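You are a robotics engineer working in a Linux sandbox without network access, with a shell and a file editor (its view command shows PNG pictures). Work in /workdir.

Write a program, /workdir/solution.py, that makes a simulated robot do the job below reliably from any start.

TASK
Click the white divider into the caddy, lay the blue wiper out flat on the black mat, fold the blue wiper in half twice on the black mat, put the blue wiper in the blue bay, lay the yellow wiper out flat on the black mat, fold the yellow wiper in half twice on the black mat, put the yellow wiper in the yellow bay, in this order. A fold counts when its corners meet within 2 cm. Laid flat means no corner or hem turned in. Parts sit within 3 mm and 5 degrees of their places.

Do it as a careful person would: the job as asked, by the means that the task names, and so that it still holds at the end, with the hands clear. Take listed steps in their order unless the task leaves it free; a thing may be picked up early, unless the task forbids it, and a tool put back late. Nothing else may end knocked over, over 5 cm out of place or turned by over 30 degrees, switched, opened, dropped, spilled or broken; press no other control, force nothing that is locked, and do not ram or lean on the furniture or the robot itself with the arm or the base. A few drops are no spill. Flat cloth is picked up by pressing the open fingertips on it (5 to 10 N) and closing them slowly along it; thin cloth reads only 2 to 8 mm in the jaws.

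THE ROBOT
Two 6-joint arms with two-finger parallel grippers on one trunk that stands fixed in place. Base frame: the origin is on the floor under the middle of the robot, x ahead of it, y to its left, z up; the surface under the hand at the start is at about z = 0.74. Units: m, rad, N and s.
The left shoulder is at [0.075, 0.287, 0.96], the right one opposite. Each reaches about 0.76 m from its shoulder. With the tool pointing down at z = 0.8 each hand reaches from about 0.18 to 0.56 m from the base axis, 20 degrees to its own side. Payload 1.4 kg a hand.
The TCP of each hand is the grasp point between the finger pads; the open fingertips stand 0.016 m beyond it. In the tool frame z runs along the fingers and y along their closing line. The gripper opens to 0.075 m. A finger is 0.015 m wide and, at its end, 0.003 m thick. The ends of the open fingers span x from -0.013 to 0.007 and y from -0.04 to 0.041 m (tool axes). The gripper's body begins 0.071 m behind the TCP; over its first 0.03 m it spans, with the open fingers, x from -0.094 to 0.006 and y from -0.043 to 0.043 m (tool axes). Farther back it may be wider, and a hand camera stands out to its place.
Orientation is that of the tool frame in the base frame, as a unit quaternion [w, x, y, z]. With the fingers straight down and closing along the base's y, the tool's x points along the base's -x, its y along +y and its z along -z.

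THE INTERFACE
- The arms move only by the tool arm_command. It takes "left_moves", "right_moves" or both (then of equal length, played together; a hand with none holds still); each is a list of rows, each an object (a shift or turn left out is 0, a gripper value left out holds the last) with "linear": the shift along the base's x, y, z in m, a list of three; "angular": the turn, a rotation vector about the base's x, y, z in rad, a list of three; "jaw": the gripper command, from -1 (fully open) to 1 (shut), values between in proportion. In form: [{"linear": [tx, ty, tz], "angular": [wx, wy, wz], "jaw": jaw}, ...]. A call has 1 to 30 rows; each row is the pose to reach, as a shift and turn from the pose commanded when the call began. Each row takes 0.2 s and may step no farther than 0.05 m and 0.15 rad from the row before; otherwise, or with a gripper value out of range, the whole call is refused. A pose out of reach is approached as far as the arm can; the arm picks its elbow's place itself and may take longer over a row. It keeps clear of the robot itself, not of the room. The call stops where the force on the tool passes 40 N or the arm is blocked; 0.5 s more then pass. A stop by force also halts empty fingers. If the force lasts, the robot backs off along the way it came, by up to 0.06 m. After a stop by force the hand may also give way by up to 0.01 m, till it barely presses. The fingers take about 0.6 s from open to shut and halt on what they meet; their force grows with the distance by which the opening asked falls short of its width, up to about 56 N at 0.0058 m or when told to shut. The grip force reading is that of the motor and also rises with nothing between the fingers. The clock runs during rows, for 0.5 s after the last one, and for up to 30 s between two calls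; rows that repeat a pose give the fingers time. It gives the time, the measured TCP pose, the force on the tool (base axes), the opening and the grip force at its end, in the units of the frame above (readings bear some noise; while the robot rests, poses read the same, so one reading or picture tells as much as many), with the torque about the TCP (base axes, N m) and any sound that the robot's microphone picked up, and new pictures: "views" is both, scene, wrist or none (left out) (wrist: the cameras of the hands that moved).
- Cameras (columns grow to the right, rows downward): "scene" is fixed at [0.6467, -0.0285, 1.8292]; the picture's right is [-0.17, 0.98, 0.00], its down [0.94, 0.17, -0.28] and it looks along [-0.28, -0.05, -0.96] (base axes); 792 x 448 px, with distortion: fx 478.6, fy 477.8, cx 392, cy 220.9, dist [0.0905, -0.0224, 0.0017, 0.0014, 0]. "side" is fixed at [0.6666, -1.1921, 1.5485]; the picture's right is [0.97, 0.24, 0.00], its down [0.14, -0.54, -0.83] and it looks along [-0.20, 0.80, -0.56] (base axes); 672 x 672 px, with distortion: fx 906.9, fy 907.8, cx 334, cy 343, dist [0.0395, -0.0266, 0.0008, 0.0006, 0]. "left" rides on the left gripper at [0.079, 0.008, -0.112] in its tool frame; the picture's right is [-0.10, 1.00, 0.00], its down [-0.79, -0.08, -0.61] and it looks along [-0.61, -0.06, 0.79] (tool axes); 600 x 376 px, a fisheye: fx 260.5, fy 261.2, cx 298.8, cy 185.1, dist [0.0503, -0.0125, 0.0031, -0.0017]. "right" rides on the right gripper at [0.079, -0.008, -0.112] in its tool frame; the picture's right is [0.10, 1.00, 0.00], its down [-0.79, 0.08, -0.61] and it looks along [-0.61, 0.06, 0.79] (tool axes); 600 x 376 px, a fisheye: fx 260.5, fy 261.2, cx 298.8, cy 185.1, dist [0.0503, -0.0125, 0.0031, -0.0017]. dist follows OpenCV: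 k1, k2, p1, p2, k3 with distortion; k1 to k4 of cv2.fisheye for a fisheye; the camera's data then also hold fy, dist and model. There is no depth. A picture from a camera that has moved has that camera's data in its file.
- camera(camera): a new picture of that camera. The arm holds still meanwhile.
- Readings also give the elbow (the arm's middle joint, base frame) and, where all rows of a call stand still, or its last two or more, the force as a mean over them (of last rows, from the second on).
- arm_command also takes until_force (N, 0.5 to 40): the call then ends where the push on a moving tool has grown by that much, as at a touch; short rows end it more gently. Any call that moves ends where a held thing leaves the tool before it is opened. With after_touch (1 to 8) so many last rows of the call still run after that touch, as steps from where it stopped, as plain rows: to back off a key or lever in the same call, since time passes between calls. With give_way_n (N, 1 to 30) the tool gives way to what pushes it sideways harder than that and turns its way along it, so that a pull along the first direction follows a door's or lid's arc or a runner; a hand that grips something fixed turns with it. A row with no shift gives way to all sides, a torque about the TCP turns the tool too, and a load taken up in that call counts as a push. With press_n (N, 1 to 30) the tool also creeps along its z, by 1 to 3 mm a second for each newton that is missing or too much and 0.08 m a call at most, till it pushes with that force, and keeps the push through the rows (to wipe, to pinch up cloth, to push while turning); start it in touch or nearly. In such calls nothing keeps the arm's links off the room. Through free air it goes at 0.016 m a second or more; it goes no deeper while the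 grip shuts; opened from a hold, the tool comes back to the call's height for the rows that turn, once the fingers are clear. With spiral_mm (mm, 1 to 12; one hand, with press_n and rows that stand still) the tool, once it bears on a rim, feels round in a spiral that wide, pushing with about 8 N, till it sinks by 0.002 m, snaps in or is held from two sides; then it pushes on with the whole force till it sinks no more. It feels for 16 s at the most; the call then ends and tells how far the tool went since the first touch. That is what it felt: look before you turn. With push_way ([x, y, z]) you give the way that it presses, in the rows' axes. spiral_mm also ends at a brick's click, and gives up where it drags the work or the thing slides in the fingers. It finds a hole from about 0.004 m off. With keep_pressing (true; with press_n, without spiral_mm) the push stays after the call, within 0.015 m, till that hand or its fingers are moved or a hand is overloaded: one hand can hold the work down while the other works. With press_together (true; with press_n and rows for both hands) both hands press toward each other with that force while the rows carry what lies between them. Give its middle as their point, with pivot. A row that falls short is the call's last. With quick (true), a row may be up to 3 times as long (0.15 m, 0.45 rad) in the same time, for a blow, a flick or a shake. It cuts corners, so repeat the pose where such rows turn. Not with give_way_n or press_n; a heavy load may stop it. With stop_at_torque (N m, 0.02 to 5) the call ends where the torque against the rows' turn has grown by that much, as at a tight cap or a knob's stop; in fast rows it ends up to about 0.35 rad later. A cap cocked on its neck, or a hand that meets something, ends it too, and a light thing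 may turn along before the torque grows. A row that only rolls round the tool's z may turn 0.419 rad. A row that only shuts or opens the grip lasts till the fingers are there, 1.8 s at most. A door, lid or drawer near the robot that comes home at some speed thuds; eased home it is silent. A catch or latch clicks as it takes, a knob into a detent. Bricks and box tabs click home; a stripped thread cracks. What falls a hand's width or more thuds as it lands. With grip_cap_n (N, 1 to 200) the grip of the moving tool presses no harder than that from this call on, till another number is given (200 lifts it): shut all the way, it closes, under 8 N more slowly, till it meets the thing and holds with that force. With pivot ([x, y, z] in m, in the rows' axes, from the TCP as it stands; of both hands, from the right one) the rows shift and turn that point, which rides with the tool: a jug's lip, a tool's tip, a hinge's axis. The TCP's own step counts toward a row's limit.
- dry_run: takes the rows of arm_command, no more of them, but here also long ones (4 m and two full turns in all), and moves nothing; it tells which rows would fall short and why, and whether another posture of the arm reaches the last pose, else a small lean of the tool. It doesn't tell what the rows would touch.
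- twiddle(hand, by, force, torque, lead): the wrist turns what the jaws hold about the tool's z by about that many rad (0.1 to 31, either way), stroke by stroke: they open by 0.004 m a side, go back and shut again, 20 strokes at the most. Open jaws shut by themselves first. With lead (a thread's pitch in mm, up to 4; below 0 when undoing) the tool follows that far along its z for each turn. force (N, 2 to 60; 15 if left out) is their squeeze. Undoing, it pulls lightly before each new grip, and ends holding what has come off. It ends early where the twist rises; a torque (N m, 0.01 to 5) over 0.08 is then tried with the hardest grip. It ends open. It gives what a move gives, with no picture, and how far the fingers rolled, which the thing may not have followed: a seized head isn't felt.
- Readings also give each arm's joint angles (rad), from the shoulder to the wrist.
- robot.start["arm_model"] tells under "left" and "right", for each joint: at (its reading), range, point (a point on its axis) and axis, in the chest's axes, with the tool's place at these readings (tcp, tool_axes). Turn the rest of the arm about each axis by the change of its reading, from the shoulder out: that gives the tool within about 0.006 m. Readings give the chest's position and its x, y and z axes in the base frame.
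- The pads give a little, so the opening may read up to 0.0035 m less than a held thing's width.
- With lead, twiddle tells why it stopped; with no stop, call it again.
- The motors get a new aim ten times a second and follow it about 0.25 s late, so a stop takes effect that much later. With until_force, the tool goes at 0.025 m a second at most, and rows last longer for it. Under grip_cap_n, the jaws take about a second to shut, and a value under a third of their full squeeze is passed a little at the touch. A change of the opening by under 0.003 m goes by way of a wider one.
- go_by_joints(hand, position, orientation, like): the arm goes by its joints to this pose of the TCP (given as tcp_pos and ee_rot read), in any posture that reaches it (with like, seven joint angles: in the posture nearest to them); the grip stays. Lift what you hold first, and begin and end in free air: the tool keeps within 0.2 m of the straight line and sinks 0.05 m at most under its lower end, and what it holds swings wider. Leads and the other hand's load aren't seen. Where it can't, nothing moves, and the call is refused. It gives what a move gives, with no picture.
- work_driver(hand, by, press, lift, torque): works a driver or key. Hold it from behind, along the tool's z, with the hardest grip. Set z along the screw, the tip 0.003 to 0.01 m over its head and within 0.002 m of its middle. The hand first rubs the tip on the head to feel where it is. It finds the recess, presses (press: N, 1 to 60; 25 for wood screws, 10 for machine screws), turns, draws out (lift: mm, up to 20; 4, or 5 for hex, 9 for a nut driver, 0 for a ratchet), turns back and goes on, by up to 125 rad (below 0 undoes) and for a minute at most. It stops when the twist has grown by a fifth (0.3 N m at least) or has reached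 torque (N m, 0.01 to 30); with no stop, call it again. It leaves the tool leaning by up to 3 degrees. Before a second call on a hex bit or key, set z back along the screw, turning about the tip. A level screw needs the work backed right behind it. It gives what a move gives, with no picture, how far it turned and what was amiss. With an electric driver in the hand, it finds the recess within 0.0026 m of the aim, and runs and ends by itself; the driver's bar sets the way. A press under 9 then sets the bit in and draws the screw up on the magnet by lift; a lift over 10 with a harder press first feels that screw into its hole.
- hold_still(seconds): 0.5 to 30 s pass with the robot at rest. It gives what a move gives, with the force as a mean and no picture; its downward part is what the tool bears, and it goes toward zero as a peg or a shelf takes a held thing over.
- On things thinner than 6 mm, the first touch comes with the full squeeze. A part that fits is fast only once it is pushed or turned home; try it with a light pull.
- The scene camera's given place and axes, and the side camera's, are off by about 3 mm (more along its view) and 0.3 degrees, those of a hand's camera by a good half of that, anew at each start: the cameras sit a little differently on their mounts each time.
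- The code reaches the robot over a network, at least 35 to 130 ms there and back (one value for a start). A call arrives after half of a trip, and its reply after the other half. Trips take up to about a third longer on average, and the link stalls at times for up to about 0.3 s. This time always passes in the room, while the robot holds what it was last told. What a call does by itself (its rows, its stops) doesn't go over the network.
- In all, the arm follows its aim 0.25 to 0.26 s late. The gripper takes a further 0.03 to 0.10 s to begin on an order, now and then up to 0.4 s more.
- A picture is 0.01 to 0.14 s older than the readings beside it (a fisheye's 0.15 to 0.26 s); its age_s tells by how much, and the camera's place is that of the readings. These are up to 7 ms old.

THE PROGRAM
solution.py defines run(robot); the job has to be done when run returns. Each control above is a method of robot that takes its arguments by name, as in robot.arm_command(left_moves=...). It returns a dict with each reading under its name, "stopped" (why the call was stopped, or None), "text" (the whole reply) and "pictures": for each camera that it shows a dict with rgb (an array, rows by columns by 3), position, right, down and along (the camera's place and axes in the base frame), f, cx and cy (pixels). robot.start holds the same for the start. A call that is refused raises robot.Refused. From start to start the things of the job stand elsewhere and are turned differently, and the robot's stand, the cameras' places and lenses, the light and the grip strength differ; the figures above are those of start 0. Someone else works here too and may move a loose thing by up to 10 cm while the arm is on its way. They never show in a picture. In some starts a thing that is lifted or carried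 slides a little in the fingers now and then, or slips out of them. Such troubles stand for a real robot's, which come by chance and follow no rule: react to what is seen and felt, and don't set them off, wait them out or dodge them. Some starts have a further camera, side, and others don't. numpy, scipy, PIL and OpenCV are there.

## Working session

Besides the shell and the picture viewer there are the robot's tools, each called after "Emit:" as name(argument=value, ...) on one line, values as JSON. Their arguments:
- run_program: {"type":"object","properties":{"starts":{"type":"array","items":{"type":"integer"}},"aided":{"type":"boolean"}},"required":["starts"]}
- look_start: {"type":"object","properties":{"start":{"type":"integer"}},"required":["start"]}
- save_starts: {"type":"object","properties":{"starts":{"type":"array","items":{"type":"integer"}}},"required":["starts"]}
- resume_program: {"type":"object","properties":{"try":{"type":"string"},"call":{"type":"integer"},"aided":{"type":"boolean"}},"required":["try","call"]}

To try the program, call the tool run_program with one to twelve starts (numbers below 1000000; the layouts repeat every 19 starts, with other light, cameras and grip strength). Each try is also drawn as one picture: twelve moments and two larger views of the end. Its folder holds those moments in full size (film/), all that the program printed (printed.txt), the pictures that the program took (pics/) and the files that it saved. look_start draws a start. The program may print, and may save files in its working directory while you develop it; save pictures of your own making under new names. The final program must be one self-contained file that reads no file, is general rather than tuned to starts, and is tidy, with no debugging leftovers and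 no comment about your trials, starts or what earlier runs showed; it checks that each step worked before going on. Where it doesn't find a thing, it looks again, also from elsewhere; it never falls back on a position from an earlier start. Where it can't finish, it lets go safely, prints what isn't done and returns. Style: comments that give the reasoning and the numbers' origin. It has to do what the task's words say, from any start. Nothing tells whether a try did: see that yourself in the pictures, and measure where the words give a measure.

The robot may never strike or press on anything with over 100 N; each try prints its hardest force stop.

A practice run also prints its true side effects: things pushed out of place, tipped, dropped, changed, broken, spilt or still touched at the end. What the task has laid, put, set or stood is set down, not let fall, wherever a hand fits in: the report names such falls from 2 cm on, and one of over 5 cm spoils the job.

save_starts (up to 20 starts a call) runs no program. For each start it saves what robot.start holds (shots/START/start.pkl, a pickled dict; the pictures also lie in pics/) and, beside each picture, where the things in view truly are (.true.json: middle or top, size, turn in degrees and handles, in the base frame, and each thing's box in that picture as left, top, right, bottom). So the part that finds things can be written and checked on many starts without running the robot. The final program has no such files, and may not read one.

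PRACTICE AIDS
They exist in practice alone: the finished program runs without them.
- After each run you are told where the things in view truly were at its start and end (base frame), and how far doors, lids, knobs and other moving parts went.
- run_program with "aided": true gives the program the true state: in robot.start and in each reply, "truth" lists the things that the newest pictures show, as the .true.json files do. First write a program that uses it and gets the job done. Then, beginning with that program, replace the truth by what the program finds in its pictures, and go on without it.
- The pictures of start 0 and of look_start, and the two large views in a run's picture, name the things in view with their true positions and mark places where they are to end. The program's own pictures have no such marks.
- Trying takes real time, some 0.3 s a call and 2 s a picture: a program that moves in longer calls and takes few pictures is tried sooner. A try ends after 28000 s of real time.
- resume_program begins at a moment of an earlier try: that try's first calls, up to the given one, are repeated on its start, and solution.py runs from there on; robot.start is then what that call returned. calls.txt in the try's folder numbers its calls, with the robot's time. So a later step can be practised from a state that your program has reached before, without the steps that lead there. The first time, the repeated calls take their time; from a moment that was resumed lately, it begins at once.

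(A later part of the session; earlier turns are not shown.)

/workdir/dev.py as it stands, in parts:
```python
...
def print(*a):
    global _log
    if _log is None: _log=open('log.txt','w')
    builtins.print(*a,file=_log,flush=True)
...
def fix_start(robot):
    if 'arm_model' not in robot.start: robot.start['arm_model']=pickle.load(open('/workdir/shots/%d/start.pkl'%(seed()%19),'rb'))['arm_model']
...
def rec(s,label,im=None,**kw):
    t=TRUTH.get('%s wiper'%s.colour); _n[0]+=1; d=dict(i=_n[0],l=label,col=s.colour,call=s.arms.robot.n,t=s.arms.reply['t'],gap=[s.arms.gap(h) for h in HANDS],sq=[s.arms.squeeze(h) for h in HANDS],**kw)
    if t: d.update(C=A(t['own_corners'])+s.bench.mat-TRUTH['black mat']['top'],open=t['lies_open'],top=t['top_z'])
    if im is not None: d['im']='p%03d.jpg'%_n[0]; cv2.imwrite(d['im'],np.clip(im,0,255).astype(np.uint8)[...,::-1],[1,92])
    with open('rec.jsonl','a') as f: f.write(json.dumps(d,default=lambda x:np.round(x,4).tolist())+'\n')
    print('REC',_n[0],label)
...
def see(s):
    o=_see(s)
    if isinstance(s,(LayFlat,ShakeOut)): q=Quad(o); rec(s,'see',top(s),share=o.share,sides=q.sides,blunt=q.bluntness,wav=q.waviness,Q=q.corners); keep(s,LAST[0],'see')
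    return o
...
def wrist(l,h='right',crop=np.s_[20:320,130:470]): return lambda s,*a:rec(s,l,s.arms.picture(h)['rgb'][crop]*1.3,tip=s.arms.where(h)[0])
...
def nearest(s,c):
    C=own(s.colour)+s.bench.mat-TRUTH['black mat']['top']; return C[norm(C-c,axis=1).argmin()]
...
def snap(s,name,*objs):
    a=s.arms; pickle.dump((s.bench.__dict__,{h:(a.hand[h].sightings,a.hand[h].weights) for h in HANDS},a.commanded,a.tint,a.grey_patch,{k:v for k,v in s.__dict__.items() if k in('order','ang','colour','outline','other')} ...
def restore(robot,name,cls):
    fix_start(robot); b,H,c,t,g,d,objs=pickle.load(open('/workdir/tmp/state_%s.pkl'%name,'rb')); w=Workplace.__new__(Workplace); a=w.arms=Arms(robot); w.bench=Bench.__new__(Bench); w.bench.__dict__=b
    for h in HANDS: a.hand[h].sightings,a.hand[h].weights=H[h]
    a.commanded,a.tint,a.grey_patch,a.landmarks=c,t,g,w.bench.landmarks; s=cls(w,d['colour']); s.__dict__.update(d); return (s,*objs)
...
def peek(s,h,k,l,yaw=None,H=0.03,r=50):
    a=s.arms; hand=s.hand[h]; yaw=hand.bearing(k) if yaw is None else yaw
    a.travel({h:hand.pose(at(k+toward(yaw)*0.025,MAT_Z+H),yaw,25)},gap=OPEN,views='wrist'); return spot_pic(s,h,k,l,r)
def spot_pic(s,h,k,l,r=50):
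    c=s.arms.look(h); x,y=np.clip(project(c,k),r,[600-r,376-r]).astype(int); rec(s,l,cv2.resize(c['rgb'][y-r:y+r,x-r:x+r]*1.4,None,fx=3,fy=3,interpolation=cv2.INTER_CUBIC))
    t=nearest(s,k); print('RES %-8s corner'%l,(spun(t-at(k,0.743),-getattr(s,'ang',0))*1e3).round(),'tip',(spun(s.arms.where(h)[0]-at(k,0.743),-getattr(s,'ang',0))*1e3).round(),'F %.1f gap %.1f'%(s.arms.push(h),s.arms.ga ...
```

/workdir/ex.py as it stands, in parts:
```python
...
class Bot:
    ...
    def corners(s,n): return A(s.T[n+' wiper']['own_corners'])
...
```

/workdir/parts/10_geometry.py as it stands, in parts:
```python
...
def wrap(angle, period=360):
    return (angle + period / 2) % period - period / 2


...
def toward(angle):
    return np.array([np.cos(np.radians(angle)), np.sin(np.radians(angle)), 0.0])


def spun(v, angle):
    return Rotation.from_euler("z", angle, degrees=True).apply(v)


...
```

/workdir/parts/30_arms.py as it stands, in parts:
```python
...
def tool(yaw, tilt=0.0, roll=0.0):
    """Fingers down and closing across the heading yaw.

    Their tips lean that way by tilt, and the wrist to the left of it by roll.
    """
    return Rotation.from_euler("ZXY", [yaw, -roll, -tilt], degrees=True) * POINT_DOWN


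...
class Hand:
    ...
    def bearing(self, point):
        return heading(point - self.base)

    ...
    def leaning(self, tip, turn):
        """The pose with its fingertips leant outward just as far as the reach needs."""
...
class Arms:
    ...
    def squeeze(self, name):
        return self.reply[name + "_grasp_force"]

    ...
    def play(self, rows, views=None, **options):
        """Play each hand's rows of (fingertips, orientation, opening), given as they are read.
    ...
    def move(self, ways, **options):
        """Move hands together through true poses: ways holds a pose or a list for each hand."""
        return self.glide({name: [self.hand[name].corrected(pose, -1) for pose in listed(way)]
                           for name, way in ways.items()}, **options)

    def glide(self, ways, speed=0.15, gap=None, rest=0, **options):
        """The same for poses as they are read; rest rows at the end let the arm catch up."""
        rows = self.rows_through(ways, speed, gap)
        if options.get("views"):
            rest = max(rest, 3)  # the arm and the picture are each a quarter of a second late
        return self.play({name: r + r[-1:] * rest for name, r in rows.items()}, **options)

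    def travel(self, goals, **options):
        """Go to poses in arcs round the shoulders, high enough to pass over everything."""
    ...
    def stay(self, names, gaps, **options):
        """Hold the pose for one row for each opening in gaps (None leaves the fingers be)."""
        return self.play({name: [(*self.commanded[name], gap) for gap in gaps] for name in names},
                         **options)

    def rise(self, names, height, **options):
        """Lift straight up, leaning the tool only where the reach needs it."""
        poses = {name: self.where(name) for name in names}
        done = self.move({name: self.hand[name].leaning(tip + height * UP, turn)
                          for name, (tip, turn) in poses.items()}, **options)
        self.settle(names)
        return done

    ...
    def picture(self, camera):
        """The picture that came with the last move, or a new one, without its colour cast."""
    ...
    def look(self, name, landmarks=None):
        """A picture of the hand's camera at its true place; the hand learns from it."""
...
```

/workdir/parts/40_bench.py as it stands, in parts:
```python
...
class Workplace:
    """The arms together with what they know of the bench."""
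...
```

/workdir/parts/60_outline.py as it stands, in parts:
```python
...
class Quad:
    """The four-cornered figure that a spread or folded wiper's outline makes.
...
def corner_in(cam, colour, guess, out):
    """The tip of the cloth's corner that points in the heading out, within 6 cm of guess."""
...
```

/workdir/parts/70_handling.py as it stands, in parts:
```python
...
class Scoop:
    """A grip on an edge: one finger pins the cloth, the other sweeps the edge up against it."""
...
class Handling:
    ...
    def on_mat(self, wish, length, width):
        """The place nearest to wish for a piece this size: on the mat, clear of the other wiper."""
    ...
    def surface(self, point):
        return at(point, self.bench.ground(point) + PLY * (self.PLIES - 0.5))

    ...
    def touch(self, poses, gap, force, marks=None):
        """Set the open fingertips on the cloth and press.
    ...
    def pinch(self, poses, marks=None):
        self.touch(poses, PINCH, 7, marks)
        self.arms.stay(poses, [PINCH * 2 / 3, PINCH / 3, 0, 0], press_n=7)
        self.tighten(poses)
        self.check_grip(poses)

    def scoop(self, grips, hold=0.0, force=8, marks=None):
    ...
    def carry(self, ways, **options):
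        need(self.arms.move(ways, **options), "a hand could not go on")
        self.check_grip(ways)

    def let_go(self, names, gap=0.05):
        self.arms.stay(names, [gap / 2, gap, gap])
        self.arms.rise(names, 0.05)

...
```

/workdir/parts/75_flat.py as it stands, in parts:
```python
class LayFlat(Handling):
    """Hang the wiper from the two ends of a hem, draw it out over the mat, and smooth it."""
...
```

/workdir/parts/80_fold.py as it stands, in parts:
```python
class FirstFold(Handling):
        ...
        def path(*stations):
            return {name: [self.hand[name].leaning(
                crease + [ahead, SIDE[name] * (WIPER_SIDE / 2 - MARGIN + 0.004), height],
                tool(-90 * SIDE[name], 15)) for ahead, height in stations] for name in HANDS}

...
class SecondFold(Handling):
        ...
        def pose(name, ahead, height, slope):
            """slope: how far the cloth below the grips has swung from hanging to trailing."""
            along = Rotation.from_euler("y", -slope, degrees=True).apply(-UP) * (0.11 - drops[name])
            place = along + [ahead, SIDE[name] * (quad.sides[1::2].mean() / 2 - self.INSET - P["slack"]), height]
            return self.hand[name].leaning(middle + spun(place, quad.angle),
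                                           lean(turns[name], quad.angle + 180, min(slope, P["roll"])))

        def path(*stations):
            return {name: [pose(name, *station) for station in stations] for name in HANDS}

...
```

Emit:
resume_program(try="223_start131", call=28, aided=true)

```text
start 131: the program ran to its end; ended at 119 s after 12 calls; force stops 0; side effects: none; picture: runs/224_start131/film.png
truly, at the start (base frame, m): white divider middle [0.452, -0.275, 0.771], turned -2.0 degrees; blue wiper middle [0.337, 0.274, 0.761], its own corners [[0.282, 0.363, 0.744], [0.301, 0.276, 0.741], [0.338, 0.164, 0.741], [0.394, 0.344, 0.741]], 28% lying open; black mat top [0.47, -0.04, 0.743], turned -90.0 degrees; blue bay top [0.356, -0.41, 0.744], turned -90.0 degrees; yellow wiper middle [0.576, 0.238, 0.759], its own corners [[0.556, 0.306, 0.741], [0.645, 0.237, 0.741], [0.648, 0.158, 0.747], [0.471, 0.238, 0.743]], 32% lying open; yellow bay top [0.544, -0.41, 0.744], turned -90.0 degrees; wiper caddy middle [0.45, -0.41, 0.758], turned -90.0 degrees
truly, at the end (base frame, m): white divider middle [0.452, -0.275, 0.771], turned -2.0 degrees; blue wiper middle [0.428, -0.066, 0.744], its own corners [[0.291, 0.086, 0.744], [0.283, -0.199, 0.744], [0.566, -0.215, 0.744], [0.563, 0.053, 0.744]], 98% lying open; black mat top [0.47, -0.04, 0.743], turned -90.0 degrees; blue bay top [0.356, -0.41, 0.744], turned -90.0 degrees; yellow wiper middle [0.576, 0.238, 0.759], its own corners [[0.556, 0.306, 0.741], [0.645, 0.237, 0.741], [0.648, 0.158, 0.747], [0.471, 0.238, 0.743]], 32% lying open; yellow bay top [0.544, -0.41, 0.744], turned -90.0 degrees; wiper caddy middle [0.45, -0.41, 0.758], turned -90.0 degrees
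```

```bash
cd /workdir; ./res 224; python3 an.py runs 224 . 300
```

```text
224_start131
RES before   corner [-18.   0.   1.] tip [ 11. -24.  30.] F 0.1 gap 75.0
RES side     corner [-18.   0.   1.] tip [ -6. -27.  29.] F 0.3 gap 75.0
RES snap E 5
RES pressed  corner [-19.  -0.   0.] tip [-15.  -1.   4.] F 5.5 gap 4.4
RES dragged  corner [-32.  -8.   1.] tip [-32.  -7.   5.] F 6.7 gap 4.3
RES after    corner [-23.  -3.   1.] tip [  7. -24.  30.] F 0.5 gap 74.9
02:44:35
02:44:35
```

View /workdir/tmp/a.png

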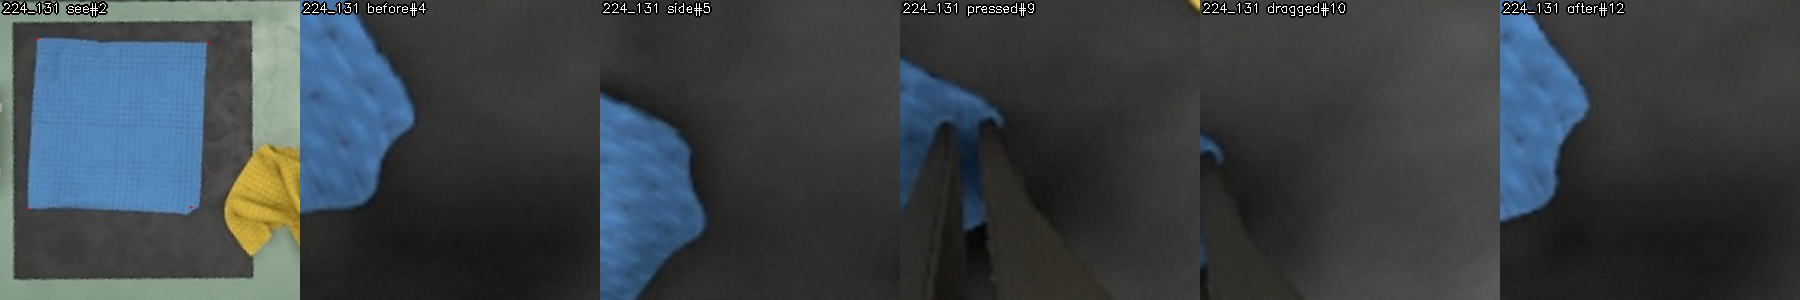

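```bash
cd /workdir; cat > solution.py <<'E'
import sys; sys.path.insert(0,'/workdir')
from dev import *
@guard
def run(robot):
    fix_start(robot); s=LayFlat(Workplace(robot),'blue'); q=Quad(s.see()); a=s.arms; h='left'; k=q.corners[2]; s.ang=out=q.outs[2]; hand=s.hand[h]
    a.travel({h:hand.pose(k+0.09*UP,hand.bearing(k),10)},views='wrist'); a.look(h)
    peek(s,h,k,'before'); snap(s,'F',q)
    for F,T in((6,1),(20,1),(20,25)):
        p=lambda d,z:hand.pose(at(k-d*toward(out),MAT_Z+z),out-90,10)
        a.travel({h:p(0.03,0.04)},gap=0.003,views='wrist'); a.look(h)
        a.move({h:[p(0.03,0.008),p(0.005,0.007)]},speed=0.03,rest=2)
        a.stay([h],[None]*8,press_n=F); robot.hold_still(seconds=T); spot_pic(s,h,k,'pressed')
        a.rise([h],0.04); peek(s,h,k,'after')
    robot.hold_still(seconds=20); spot_pic(s,h,k,'later')
E
```

```text
(no output)
```

Emit:
resume_program(try="223_start132", call=37, aided=true)

```text
start 132: the program ran to its end; ended at 207 s after 27 calls; force stops 0; side effects: none; picture: runs/225_start132/film.png
truly, at the start (base frame, m): white divider middle [0.493, -0.229, 0.771], turned 6.0 degrees; blue wiper middle [0.366, 0.348, 0.76], its own corners [[0.303, 0.423, 0.741], [0.339, 0.343, 0.741], [0.39, 0.238, 0.741], [0.406, 0.426, 0.742]], 29% lying open; black mat top [0.52, 0.01, 0.743], turned -90.0 degrees; blue bay top [0.406, -0.36, 0.744], turned -90.0 degrees; yellow wiper middle [0.626, 0.246, 0.76], its own corners [[0.622, 0.319, 0.741], [0.69, 0.246, 0.743], [0.684, 0.135, 0.746], [0.54, 0.278, 0.741]], 32% lying open; yellow bay top [0.594, -0.36, 0.744], turned -90.0 degrees; wiper caddy middle [0.5, -0.36, 0.758], turned -90.0 degrees
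truly, at the end (base frame, m): white divider middle [0.493, -0.229, 0.771], turned 6.0 degrees; blue wiper middle [0.495, -0.004, 0.744], its own corners [[0.36, 0.149, 0.744], [0.348, -0.137, 0.746], [0.627, -0.155, 0.744], [0.631, 0.111, 0.762]], 99% lying open; black mat top [0.52, 0.01, 0.743], turned -90.0 degrees; blue bay top [0.406, -0.36, 0.744], turned -90.0 degrees; yellow wiper middle [0.625, 0.245, 0.759], its own corners [[0.622, 0.319, 0.741], [0.69, 0.246, 0.743], [0.684, 0.135, 0.745], [0.534, 0.261, 0.742]], 32% lying open; yellow bay top [0.594, -0.36, 0.744], turned -90.0 degrees
```

```bash
cd /workdir; ./res 225; python3 an.py runs 225 . 210
```

```text
225_start132
RES before   corner [-11.  -3.  15.] tip [  9. -20.  28.] F 0.1 gap 75.2
RES snap F 4
RES pressed  corner [ 1. -2.  0.] tip [-8. -4.  6.] F 6.8 gap 3.3
RES after    corner [-3. -3. 12.] tip [ 13. -21.  31.] F 0.3 gap 74.6
RES pressed  corner [  8. -11.  17.] tip [-6. -6.  7.] F 16.4 gap 1.8
RES after    corner [ 13. -11.  14.] tip [ 12. -20.  31.] F 0.5 gap 74.7
RES pressed  corner [  8. -14.  20.] tip [-9. -4.  6.] F 16.8 gap 3.1
RES after    corner [ 11. -14.  19.] tip [ 14. -20.  29.] F 0.3 gap 74.9
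RES later    corner [ 11. -14.  19.] tip [ 13. -20.  29.] F 0.3 gap 74.9
02:48:01
02:48:01
```

View /workdir/tmp/a.png

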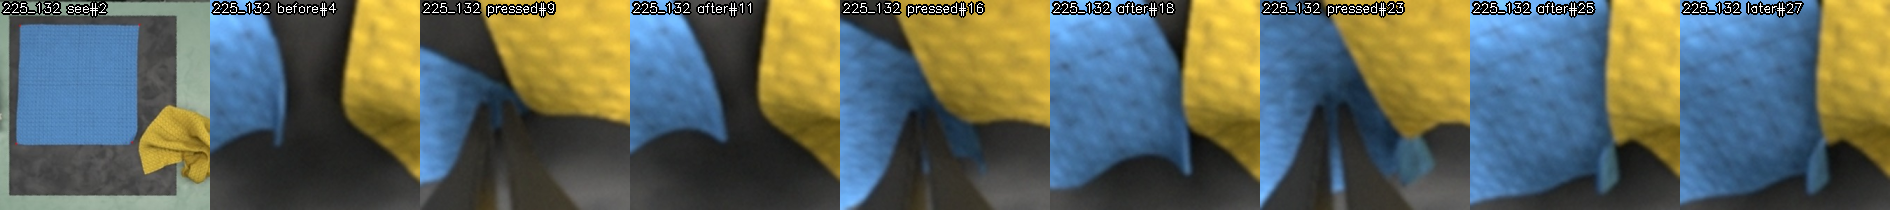

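```bash
cd /workdir; cat > solution.py <<'E'
import sys; sys.path.insert(0,'/workdir')
from dev import *
@guard
def run(robot):
    s,q=restore(robot,'F',LayFlat); a=s.arms; h='left'; k=q.corners[2]; out=s.ang; hand=s.hand[h]
    p=lambda d,z:hand.pose(at(k-d*toward(out),MAT_Z+z),out-90,10)
    a.travel({h:p(0.03,0.04)},gap=0.003,views='wrist'); a.look(h)
    a.move({h:[p(0.03,0.008),p(0.005,0.007)]},speed=0.03,rest=2)
    a.stay([h],[None]*8,press_n=20); robot.hold_still(seconds=30); spot_pic(s,h,k,'pressed')
    a.rise([h],0.04); peek(s,h,k,'after')
    robot.hold_still(seconds=20); spot_pic(s,h,k,'later')
E
```

```text
(no output)
```

Emit:
resume_program(try="225_start132", call=41, aided=true)

```text
start 132: the program ran to its end; ended at 187 s after 9 calls; force stops 0; side effects: none; picture: runs/226_start132/film.png
truly, at the start (base frame, m): white divider middle [0.493, -0.229, 0.771], turned 6.0 degrees; blue wiper middle [0.366, 0.348, 0.76], its own corners [[0.303, 0.423, 0.741], [0.339, 0.343, 0.741], [0.39, 0.238, 0.741], [0.406, 0.426, 0.742]], 29% lying open; black mat top [0.52, 0.01, 0.743], turned -90.0 degrees; blue bay top [0.406, -0.36, 0.744], turned -90.0 degrees; yellow wiper middle [0.626, 0.246, 0.76], its own corners [[0.622, 0.319, 0.741], [0.69, 0.246, 0.743], [0.684, 0.135, 0.746], [0.54, 0.278, 0.741]], 32% lying open; yellow bay top [0.594, -0.36, 0.744], turned -90.0 degrees; wiper caddy middle [0.5, -0.36, 0.758], turned -90.0 degrees
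truly, at the end (base frame, m): white divider middle [0.493, -0.229, 0.771], turned 6.0 degrees; blue wiper middle [0.478, -0.024, 0.744], its own corners [[0.344, 0.13, 0.744], [0.332, -0.157, 0.746], [0.612, -0.173, 0.744], [0.625, 0.107, 0.751]], 99% lying open; black mat top [0.52, 0.01, 0.743], turned -90.0 degrees; blue bay top [0.406, -0.36, 0.744], turned -90.0 degrees; yellow wiper middle [0.625, 0.245, 0.759], its own corners [[0.622, 0.319, 0.741], [0.69, 0.246, 0.743], [0.684, 0.135, 0.745], [0.534, 0.261, 0.742]], 32% lying open; yellow bay top [0.594, -0.36, 0.744], turned -90.0 degrees
```

```bash
cd /workdir; ./res 226; sed -n '/def corner_grips/,/def hang/p' parts/75*; grep -h "TEST hang\|TEST tow [lr]" runs/223_start13[12]/log.txt; grep -A14 "TEST hang" runs/223_start131/log.txt | head -16 | cut -c1-200
```

```text
226_start132
RES pressed  corner [  6. -13.   0.] tip [  0. -16.   7.] F 16.0 gap 0.0
RES after    corner [  3. -12.   8.] tip [ 13. -21.  30.] F 0.1 gap 75.1
RES later    corner [  3. -12.   8.] tip [ 12. -21.  30.] F 0.1 gap 75.1
02:49:11
    def corner_grips(self, name, corner, tilts=(10, 20, 30)):
        """The scoops with which a hand can take a corner: over either edge, or over its tip."""
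        if sum(norm(pin - corner.tip) < 0.055 for pin in self.missed) >= 3:
            return
        for skew, bite, aside in ((-45, BITE, -0.016), (0, 0.036, 0), (45, BITE, 0.016)):
            out = corner.inward + 180 + skew
            pin = self.surface(corner.tip - toward(out) * bite + toward(out + 90) * aside)
            if self.bench.ground(pin + toward(out) * (bite + 0.02)) < self.bench.ground(pin):
                continue  # the sweeping finger would catch on the mat's edge
            for yaw, least in itertools.product((wrap(out + 90), wrap(out - 90)), tilts):
                tilt = self.hand[name].least_tilt(pin + toward(out) * 0.033, yaw, least)
                if tilt is not None:
                    yield Scoop(pin, out, yaw, tilt, bite)

    def hem_grips(self, first, second):
        """For each hand (scoop, yaw once spread, distance from its corner along the hem), or None."""
        ends = sorted([(first, first.inward - 45), (second, second.inward + 45)],
                      key=lambda end: -end[0].tip[1])
        if ends[0][0].tip[1] - ends[1][0].tip[1] < 0.1:
            return None
        options = [[(grip, wrap(grip.yaw - hem - 90 * SIDE[name]),
                     (grip.pin - corner.tip) @ toward(hem))
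                    for grip in self.corner_grips(name, corner)
                    if -1 < wrap(grip.yaw - hem) * SIDE[name] < 91]
                   for name, (corner, hem) in zip(HANDS, ends)]
        pairs = [pair for pair in itertools.product(*options)
                 if hands_apart(grip.shut for grip, _, _ in pair)]
        # Hands that face each other hold the cloth in its own plane, so it hangs without pleats.
        best = min(pairs, key=lambda pair: sum(grip.tilt - abs(yaw) for grip, yaw, _ in pair),
                   default=None)
        return best and dict(zip(HANDS, best))

    def hang(self, held):
TEST hang [(-90, 20), (90, 30)]
TEST hang [(-90, 10), (90, 10)]
TEST tow left -44 10 [ 0.51 -0.15] 16
TEST hang [(-45, 22), (90, 10)]
TEST hang [(-90, 20), (90, 30)]
#4 g/scoop/touch/travel/glide t18(+12.9) | l [0.3893, 0.3335, 0.8246] F[-0.18, 0.29, 0.68] gap 40.1 g0 | r [0.3804, 0.1609, 0.8239] F[-0.23, -0.29, 0.36] gap 40.1 g0
#5 g/scoop/touch/travel/glide t18(+0.8) | l [0.3893, 0.3335, 0.8246] F[-0.07, -0.15, 0.48] gap 40.1 g0 | r [0.3804, 0.1608, 0.8239] F[-0.56, -0.12, 0.46] gap 40.1 g0
   look l [1.5 2.6 0.2] [-1.1 -9.2 -3.2] change [1.5 2.6 0.2] [-1.1 -9.2 -3.2] sd 2.7
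TEST still 0.0 0.0
   look r [ 1.  -0.7  2.2] [ 0.7  2.7 -4.5] change [ 1.  -0.7  2.2] [ 0.7  2.7 -4.5] sd 1.1
TEST still 0.0 0.0
#6 ead/hang/scoop/touch/glide t20(+1.9) | l [0.3921, 0.3428, 0.7674] F[0.5, 0.0, 0.9] gap 40.1 g0 | r [0.3816, 0.1593, 0.767] F[0.6, 0.8, 0.6] gap 40.1 g0
#7 read/hang/scoop/touch/stay t22(+1.8) | l [0.392, 0.3426, 0.7595] F[-1.76, -0.32, 7.4] gap 39.8 g0 | r [0.3813, 0.1593, 0.7621] F[-2.68, -3.51, 7.35] gap 39.7 g0
#8 d_neatly/spread/hang/scoop t24(+1.8) | l [0.3842, 0.3357, 0.7606] F[1.9, 0.5, 8.9] gap 5.9 g6 | r [0.377, 0.1721, 0.7608] F[-0.3, -4.3, 7.4] gap 1.7 g32
#9 ad/hang/scoop/tighten/stay t25(+1.0) | l [0.3843, 0.3357, 0.7605] F[1.24, 1.03, 8.99] gap 5.9 g6 | r [0.3769, 0.1722, 0.7609] F[0.17, -2.82, 7.13] gap 1.7 g32
#10 ly/spread/hang/carry/glide t26(+1.2) | l [0.3657, 0.3285, 0.8042] F[-0.4, 1.5, -1.7] gap 1.6 g52 | r [0.3529, 0.1628, 0.7976] F[0.8, 1.2, -0.4] gap 1.7 g32
#11 ly/spread/hang/carry/glide t33(+6.7) | l [0.32, 0.0483, 1.047] F[3.4, -6.7, 1.9] gap 1.6 g52 | r [0.3091, -0.1967, 1.0405] F[3.4, 5.8, 2.2] gap 1.7 g32
#12 ly/spread/hang/carry/glide t35(+2.0) | l [0.2693, 0.0477, 1.0341] F[1.06, -6.02, 1.38] gap 1.6 g52 | r [0.2592, -0.1965, 1.0306] F[1.58, 4.55, 0.34] gap 1.7 g32
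#13 ly/spread/hang/carry/glide t41(+6.0) | l [0.5763, 0.0526, 0.7911] F[-6.3, -2.7, -0.7] gap 1.6 g52 | r [0.5636, -0.1924, 0.7839] F[-6.2, 3.8, -0.1] gap 1.7 g32
--
```

```bash
cd /workdir; cat > solution.py <<'E'
import sys; sys.path.insert(0,'/workdir')
from dev import *
@guard
def run(robot):
    fix_start(robot); s=LayFlat(Workplace(robot),'blue'); a=s.arms
    for pair,holds in(((2,1),(0,0.0045)),((3,0),(0.0045,0))):
        q=Quad(s.see()); G={}
        for h,i in zip(HANDS,pair):
            out=q.angle+(0 if i in(1,2) else 180); k=q.corners[i]; s.ang=q.outs[i]; print('RES start',i,(spun(nearest(s,k)-at(k,0.743),-s.ang)*1e3).round())
            G[h]=Scoop(s.surface(k-toward(out)*BITE-SIDE[h]*0.016*toward(q.angle+90)),out,q.angle-90*SIDE[h],20)
        s.scoop(G,0.0045)
        a.play({h:[(*a.commanded[h],g)]*3 for h,g in zip(HANDS,holds) if g==0}); a.rise(HANDS,0.028); a.reply=robot.hold_still(seconds=15); print('RES',[(a.gap(h),a.squeeze(h)) for h in HANDS])
        s.let_go(HANDS)
        for h,i in zip(HANDS,pair): s.ang=q.outs[i]; peek(s,h,nearest(s,q.corners[i]),'c%d'%i,r=60)
    q=Quad(s.see())
    for i in range(4): print('RES end',i,(spun(nearest(s,q.corners[i])-at(q.corners[i],0.743),-q.outs[i])*1e3).round())
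E
```

```text
(no output)
```

Emit:
resume_program(try="202_start104", call=52, aided=true)

```text
start 104: the program ran to its end; ended at 259 s after 26 calls; force stops 0; side effects: none; picture: runs/227_start104/film.png
truly, at the start (base frame, m): white divider middle [0.377, -0.279, 0.771], turned -4.0 degrees; blue wiper middle [0.295, 0.271, 0.76], its own corners [[0.241, 0.359, 0.741], [0.261, 0.258, 0.741], [0.294, 0.175, 0.741], [0.361, 0.342, 0.743]], 31% lying open; black mat top [0.42, -0.04, 0.743], turned -90.0 degrees; blue bay top [0.306, -0.41, 0.744], turned -90.0 degrees; yellow wiper middle [0.573, 0.25, 0.757], its own corners [[0.564, 0.323, 0.741], [0.629, 0.239, 0.741], [0.614, 0.137, 0.744], [0.459, 0.299, 0.741]], 35% lying open; yellow bay top [0.494, -0.41, 0.744], turned -90.0 degrees; wiper caddy middle [0.4, -0.41, 0.758], turned -90.0 degrees
truly, at the end (base frame, m): white divider middle [0.4, -0.41, 0.775], turned -90.0 degrees; blue wiper middle [0.406, -0.053, 0.744], its own corners [[0.271, 0.092, 0.744], [0.265, -0.186, 0.746], [0.539, -0.201, 0.744], [0.542, 0.082, 0.744]], 98% lying open; black mat top [0.42, -0.04, 0.743], turned -90.0 degrees; blue bay top [0.306, -0.41, 0.744], turned -90.0 degrees; yellow wiper middle [0.573, 0.25, 0.757], its own corners [[0.564, 0.323, 0.741], [0.629, 0.239, 0.741], [0.614, 0.137, 0.744], [0.459, 0.299, 0.741]], 35% lying open; yellow bay top [0.494, -0.41, 0.744], turned -90.0 degrees; wiper caddy middle [0.4, -0.41, 0.758], turned -90.0 degrees; folded blue t-shirt middle [0.402, 0.851, 0.769], turned -89.0 degrees; folded blue t-shirt middle [0.41, 0.842, 0.749], turned -91.0 degrees
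```

```bash
cd /workdir; ./res 227; python3 an.py runs 227 . 270
```

```text
227_start104
RES start 2 [-9. -1.  1.]
RES start 1 [-5. -0.  1.]
RES [(0.0021, 53.1), (0.0039, 0.2)]
RES c2       corner [0. 0. 1.] tip [ 14. -22.  31.] F 0.5 gap 74.8
RES c1       corner [0. 0. 2.] tip [18. 23. 34.] F 0.7 gap 75.1
RES start 3 [-3.  1.  1.]
RES start 0 [-2.  2.  1.]
RES [(0.0046, 0.0), (0.0021, 52.9)]
RES c3       corner [0. 0. 1.] tip [-25.  -4.  30.] F 0.7 gap 74.6
RES c0       corner [0. 0. 3.] tip [-22.  11.  36.] F 19.6 gap 74.8
RES end 0 [-3.  4.  3.]
RES end 1 [-4. -2.  1.]
RES end 2 [-8. -1.  1.]
RES end 3 [-6.  1.  1.]
02:51:08
02:51:08
```

View /workdir/tmp/a.png

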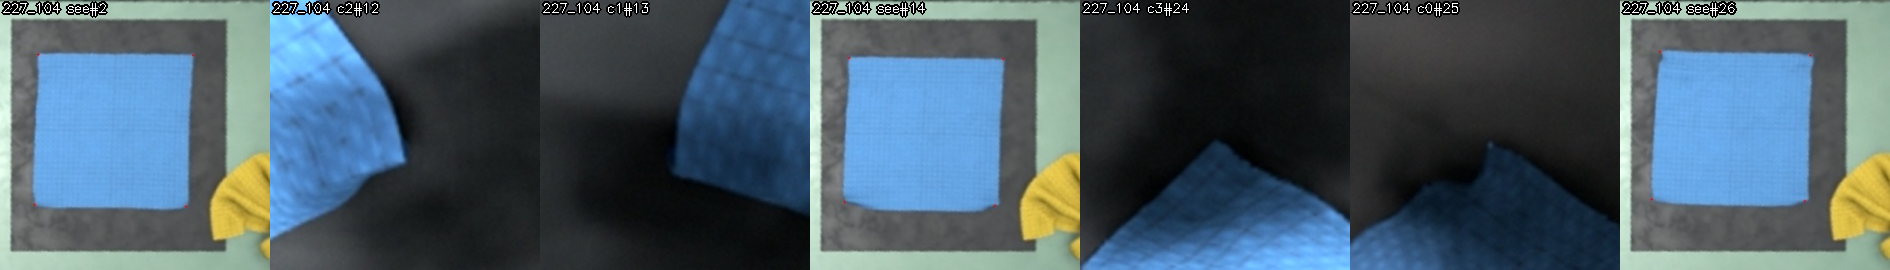

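```bash
cd /workdir; cat > solution.py <<'E'
import sys; sys.path.insert(0,'/workdir')
from dev import *
@guard
def run(robot):
    s,q=restore(robot,'E',LayFlat); a=s.arms; h='left'; k=q.corners[2]; out=s.ang; hand=s.hand[h]; s.outline=None
    p=lambda c,d,z:hand.pose(at(c-d*toward(out),MAT_Z+z),out-90,10)
    s.touch({h:p(k,0.036,0.002)},0.0,5); spot_pic(s,h,k,'pressed')
    t,r=a.commanded[h]; a.glide({h:(t-0.04*toward(out),r)},speed=0.03,press_n=4,views='wrist'); spot_pic(s,h,k-0.03*toward(out),'dragged')
    a.rise([h],0.04,views='wrist'); c=spot_pic(s,h,k-0.03*toward(out),'up'); c=corner_in(c,'blue',k-0.02*toward(out),out); print('RES seen',spun(c-k,-out)*1e3)
    s.touch({h:p(c,0.006,0.008)},0.0,10); spot_pic(s,h,c,'iron'); snap(s,'G',q); a.reply=robot.hold_still(seconds=25)
    t,r=a.commanded[h]; a.glide({h:(t+at(k-c,0)+0.01*toward(out),r)},speed=0.03,press_n=4,views='wrist'); spot_pic(s,h,k,'back')
    a.rise([h],0.04); peek(s,h,k,'after')
    q=Quad(s.see()); print('RES end',(spun(nearest(s,q.corners[2])-at(q.corners[2],0.743),-out)*1e3).round(),q.bluntness)
E
```

```text
(no output)
```

Emit:
resume_program(try="224_start131", call=33, aided=true)

```text
start 131: the program ran to its end; ended at 162 s after 15 calls; force stops 0; side effects: none; picture: runs/228_start131/film.png
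truly, at the start (base frame, m): white divider middle [0.452, -0.275, 0.771], turned -2.0 degrees; blue wiper middle [0.337, 0.274, 0.761], its own corners [[0.282, 0.363, 0.744], [0.301, 0.276, 0.741], [0.338, 0.164, 0.741], [0.394, 0.344, 0.741]], 28% lying open; black mat top [0.47, -0.04, 0.743], turned -90.0 degrees; blue bay top [0.356, -0.41, 0.744], turned -90.0 degrees; yellow wiper middle [0.576, 0.238, 0.759], its own corners [[0.556, 0.306, 0.741], [0.645, 0.237, 0.741], [0.648, 0.158, 0.747], [0.471, 0.238, 0.743]], 32% lying open; yellow bay top [0.544, -0.41, 0.744], turned -90.0 degrees; wiper caddy middle [0.45, -0.41, 0.758], turned -90.0 degrees
truly, at the end (base frame, m): white divider middle [0.452, -0.275, 0.771], turned -2.0 degrees; blue wiper middle [0.437, -0.06, 0.744], its own corners [[0.305, 0.095, 0.744], [0.287, -0.188, 0.744], [0.57, -0.214, 0.744], [0.579, 0.059, 0.744]], 99% lying open; black mat top [0.47, -0.04, 0.743], turned -90.0 degrees; blue bay top [0.356, -0.41, 0.744], turned -90.0 degrees; yellow wiper middle [0.576, 0.238, 0.759], its own corners [[0.556, 0.306, 0.741], [0.645, 0.237, 0.741], [0.648, 0.158, 0.747], [0.471, 0.238, 0.743]], 32% lying open; yellow bay top [0.544, -0.41, 0.744], turned -90.0 degrees; wiper caddy middle [0.45, -0.41, 0.758], turned -90.0 degrees
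```

```bash
cd /workdir; ./res 228; python3 an.py runs 228 . 270
```

```text
228_start131
RES pressed  corner [-18.   0.   1.] tip [-35.  -2.   4.] F 4.0 gap 0.0
RES dragged  corner [ -5. -11.   1.] tip [-31.  -7.   4.] F 7.0 gap 0.0
RES up       corner [ -8. -10.   1.] tip [-41.  -2.  35.] F -0.6 gap 0.0
RES seen [-29.6382  -6.0914   0.    ]
RES iron     corner [-9. -5.  1.] tip [-7. -1.  4.] F 5.8 gap 0.0
RES snap G 10
RES back     corner [-10. -10.   1.] tip [-6. -7.  4.] F 4.8 gap 0.0
RES after    corner [-7. -9.  1.] tip [ 16. -24.  30.] F 0.6 gap 74.6
RES end [-16.  -1.   1.] [0.0194 0.0174 0.0321 0.0155]
02:52:35
02:52:36
```

View /workdir/tmp/a.png

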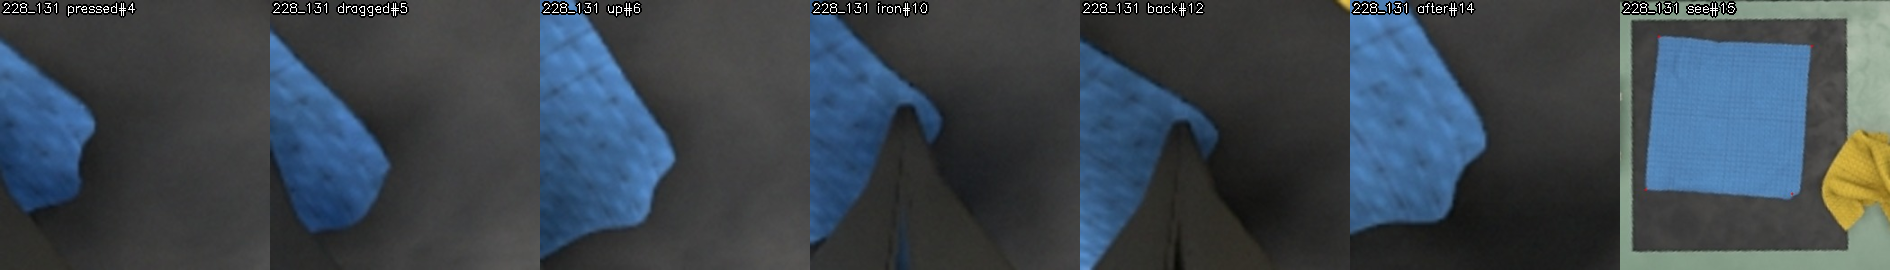

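```bash
cd /workdir; cat > solution.py <<'E'
import sys; sys.path.insert(0,'/workdir')
from dev import *
@guard
def run(robot):
    fix_start(robot); s=LayFlat(Workplace(robot),'blue'); q=Quad(s.see()); a=s.arms; h='left'; k=q.corners[2]; s.ang=out=q.outs[2]; hand=s.hand[h]
    p=lambda c,d,z:hand.pose(at(c-d*toward(out),MAT_Z+z),out-90,10)
    a.travel({h:p(k,0,0.09)},gap=0,views='wrist'); a.look(h)
    a.move({h:p(k,0,0.04)},views='wrist'); spot_pic(s,h,k,'before'); snap(s,'H',q)
    a.move({h:[p(k,0.002,0.022),p(k,0.02,0.004)]},speed=0.03,views='wrist'); spot_pic(s,h,k,'down')
    a.stay([h],[None]*6,press_n=10,views='wrist'); spot_pic(s,h,k,'iron'); a.reply=robot.hold_still(seconds=25)
    t,r=a.commanded[h]; a.glide({h:(t+0.02*toward(out),r)},speed=0.03,press_n=4,views='wrist'); spot_pic(s,h,k,'back')
    a.rise([h],0.04); peek(s,h,k,'after')
    q=Quad(s.see()); print('RES end',(spun(nearest(s,q.corners[2])-at(q.corners[2],0.743),-out)*1e3).round(),q.bluntness)
E
```

```text
(no output)
```

Emit:
resume_program(try="223_start131", call=22, aided=true)

```text
start 131: the program ran to its end; ended at 125 s after 11 calls; force stops 0; side effects: none; picture: runs/229_start131/film.png
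truly, at the start (base frame, m): white divider middle [0.452, -0.275, 0.771], turned -2.0 degrees; blue wiper middle [0.337, 0.274, 0.761], its own corners [[0.282, 0.363, 0.744], [0.301, 0.276, 0.741], [0.338, 0.164, 0.741], [0.394, 0.344, 0.741]], 28% lying open; black mat top [0.47, -0.04, 0.743], turned -90.0 degrees; blue bay top [0.356, -0.41, 0.744], turned -90.0 degrees; yellow wiper middle [0.576, 0.238, 0.759], its own corners [[0.556, 0.306, 0.741], [0.645, 0.237, 0.741], [0.648, 0.158, 0.747], [0.471, 0.238, 0.743]], 32% lying open; yellow bay top [0.544, -0.41, 0.744], turned -90.0 degrees; wiper caddy middle [0.45, -0.41, 0.758], turned -90.0 degrees
truly, at the end (base frame, m): white divider middle [0.452, -0.275, 0.771], turned -2.0 degrees; blue wiper middle [0.425, -0.068, 0.744], its own corners [[0.284, 0.079, 0.744], [0.282, -0.205, 0.744], [0.564, -0.213, 0.744], [0.561, 0.058, 0.744]], 99% lying open; black mat top [0.47, -0.04, 0.743], turned -90.0 degrees; blue bay top [0.356, -0.41, 0.744], turned -90.0 degrees; yellow wiper middle [0.576, 0.238, 0.759], its own corners [[0.556, 0.306, 0.741], [0.645, 0.237, 0.741], [0.648, 0.158, 0.747], [0.471, 0.238, 0.743]], 32% lying open; yellow bay top [0.544, -0.41, 0.744], turned -90.0 degrees; wiper caddy middle [0.45, -0.41, 0.758], turned -90.0 degrees
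```

```bash
cd /workdir; ./res 229; python3 an.py runs 229 . 270
```

```text
229_start131
RES before   corner [-10.  -4.   1.] tip [ 2. -1. 40.] F -0.1 gap 0.0
RES snap H 4
RES down     corner [-9. -5.  1.] tip [-24.   3.   9.] F 0.9 gap 0.0
RES iron     corner [-9. -5.  1.] tip [-24.   4.   9.] F 9.3 gap 0.0
RES back     corner [-8. -6.  1.] tip [-15.   1.   9.] F 5.6 gap 0.0
RES after    corner [-8. -6.  1.] tip [ 16. -27.  28.] F 0.7 gap 74.9
RES end [-16.  -2.   1.] [0.0172 0.0175 0.0337 0.0149]
02:55:19
02:55:19
```

View /workdir/tmp/a.png

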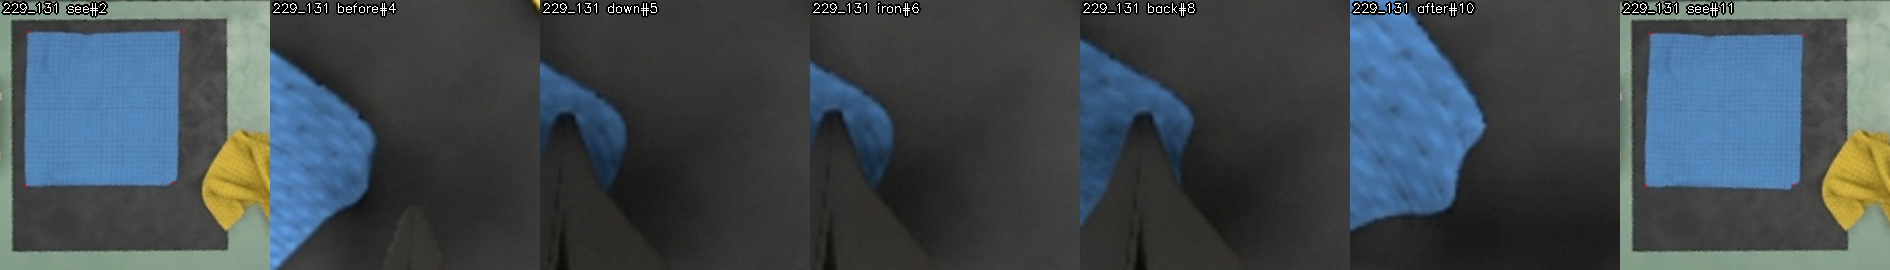

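```bash
cd /workdir; cat > solution.py <<'E'
import sys; sys.path.insert(0,'/workdir')
from dev import *
@guard
def run(robot):
    fix_start(robot); s=LayFlat(Workplace(robot),'blue'); a=s.arms
    def st(l):
        q=Quad(s.see()); print('RES',l,[(spun(nearest(s,q.corners[i])-at(q.corners[i],0.743),-q.outs[i])*1e3).round().tolist() for i in range(4)],(q.sides*1e3).round(),round(q.shear*1e3)); return q
    for pair,d,w in(((2,1),0.034,0),((3,0),0.026,180)):
        q=st('flat'); place=s.on_mat(BETWEEN_HANDS,0.315,0.295)
        Y={h:wrap(q.outs[i],180) for h,i in zip(HANDS,pair)}
        s.pinch({h:s.hand[h].pose(s.surface(q.corners[i]-d*toward(q.outs[i])),Y[h],10) for h,i in zip(HANDS,pair)}); print('RES',[(a.gap(h),a.squeeze(h)) for h in HANDS]); wrist('held','left')(s)
        way=toward(w); drop=0.265; end=place+way*(WIPER_SIDE/2-0.01)
        path=lambda *S:{h:[s.hand[h].leaning(end+toward(90*SIDE[h])*(WIPER_SIDE/2-0.028)-way*b+UP*z,tool(Y[h],10)) for b,z in S] for h in HANDS}
        a.rise(HANDS,0.05); s.carry(path((0.12,0.15),(0.12,drop+0.03),(drop+0.04,drop+0.012)),speed=0.1,rest=4); rec(s,'hung',a.picture('scene')['rgb'][30:330,250:550])
        s.carry(path((drop-0.02,drop-0.016),(0.04,0.04),(0,0.012)),speed=0.08); s.let_go(HANDS)
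        for h,i in zip(HANDS,pair):
            if w==0: peek(s,h,nearest(s,q.corners[i]),'c%d'%i,r=70)
    st('end')
E
```

```text
(no output)
```

Emit:
resume_program(try="202_start104", call=52, aided=true)

```text
start 104: the program ran to its end; ended at 252 s after 29 calls; force stops 0; side effects: none; picture: runs/230_start104/film.png
truly, at the start (base frame, m): white divider middle [0.377, -0.279, 0.771], turned -4.0 degrees; blue wiper middle [0.295, 0.271, 0.76], its own corners [[0.241, 0.359, 0.741], [0.261, 0.258, 0.741], [0.294, 0.175, 0.741], [0.361, 0.342, 0.743]], 31% lying open; black mat top [0.42, -0.04, 0.743], turned -90.0 degrees; blue bay top [0.306, -0.41, 0.744], turned -90.0 degrees; yellow wiper middle [0.573, 0.25, 0.757], its own corners [[0.564, 0.323, 0.741], [0.629, 0.239, 0.741], [0.614, 0.137, 0.744], [0.459, 0.299, 0.741]], 35% lying open; yellow bay top [0.494, -0.41, 0.744], turned -90.0 degrees; wiper caddy middle [0.4, -0.41, 0.758], turned -90.0 degrees
truly, at the end (base frame, m): white divider middle [0.4, -0.41, 0.775], turned -90.0 degrees; blue wiper middle [0.422, -0.06, 0.746], its own corners [[0.285, 0.07, 0.759], [0.289, -0.201, 0.744], [0.556, -0.2, 0.744], [0.558, 0.084, 0.744]], 93% lying open; black mat top [0.42, -0.04, 0.743], turned -90.0 degrees; blue bay top [0.306, -0.41, 0.744], turned -90.0 degrees; yellow wiper middle [0.573, 0.25, 0.757], its own corners [[0.564, 0.323, 0.741], [0.629, 0.239, 0.741], [0.614, 0.137, 0.744], [0.459, 0.299, 0.741]], 35% lying open; yellow bay top [0.494, -0.41, 0.744], turned -90.0 degrees; wiper caddy middle [0.4, -0.41, 0.758], turned -90.0 degrees; folded blue t-shirt middle [0.402, 0.851, 0.769], turned -89.0 degrees; folded blue t-shirt middle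 [0.41, 0.842, 0.749], turned -91.0 degrees
```

```bash
cd /workdir; ./res 230; python3 an.py runs 230 . 300
```

```text
230_start104
RES flat [[-3.0, 2.0, 1.0], [-5.0, -0.0, 1.0], [-9.0, -1.0, 1.0], [-3.0, 1.0, 1.0]] [287. 290. 288. 289.] -5
RES [(0.0017, 53.3), (0.0015, 53.4)]
RES c2       corner [0. 0. 1.] tip [31. -7. 29.] F 0.3 gap 74.7
RES c1       corner [0. 0. 1.] tip [23.  0. 27.] F 0.5 gap 74.9
RES flat [[-2.0, 3.0, 1.0], [2.0, -1.0, 1.0], [-16.0, -2.0, 1.0], [-3.0, 0.0, 1.0]] [275. 273. 280. 287.] 3
RES [(0.0038, 7.4), (0.002, 53.2)]
RES end [[3.0, -4.0, 1.0], [-1.0, -1.0, 1.0], [-5.0, 1.0, 1.0], [8.0, -3.0, 16.0]] [264. 287. 274. 263.] 13
02:58:08
02:58:08
```

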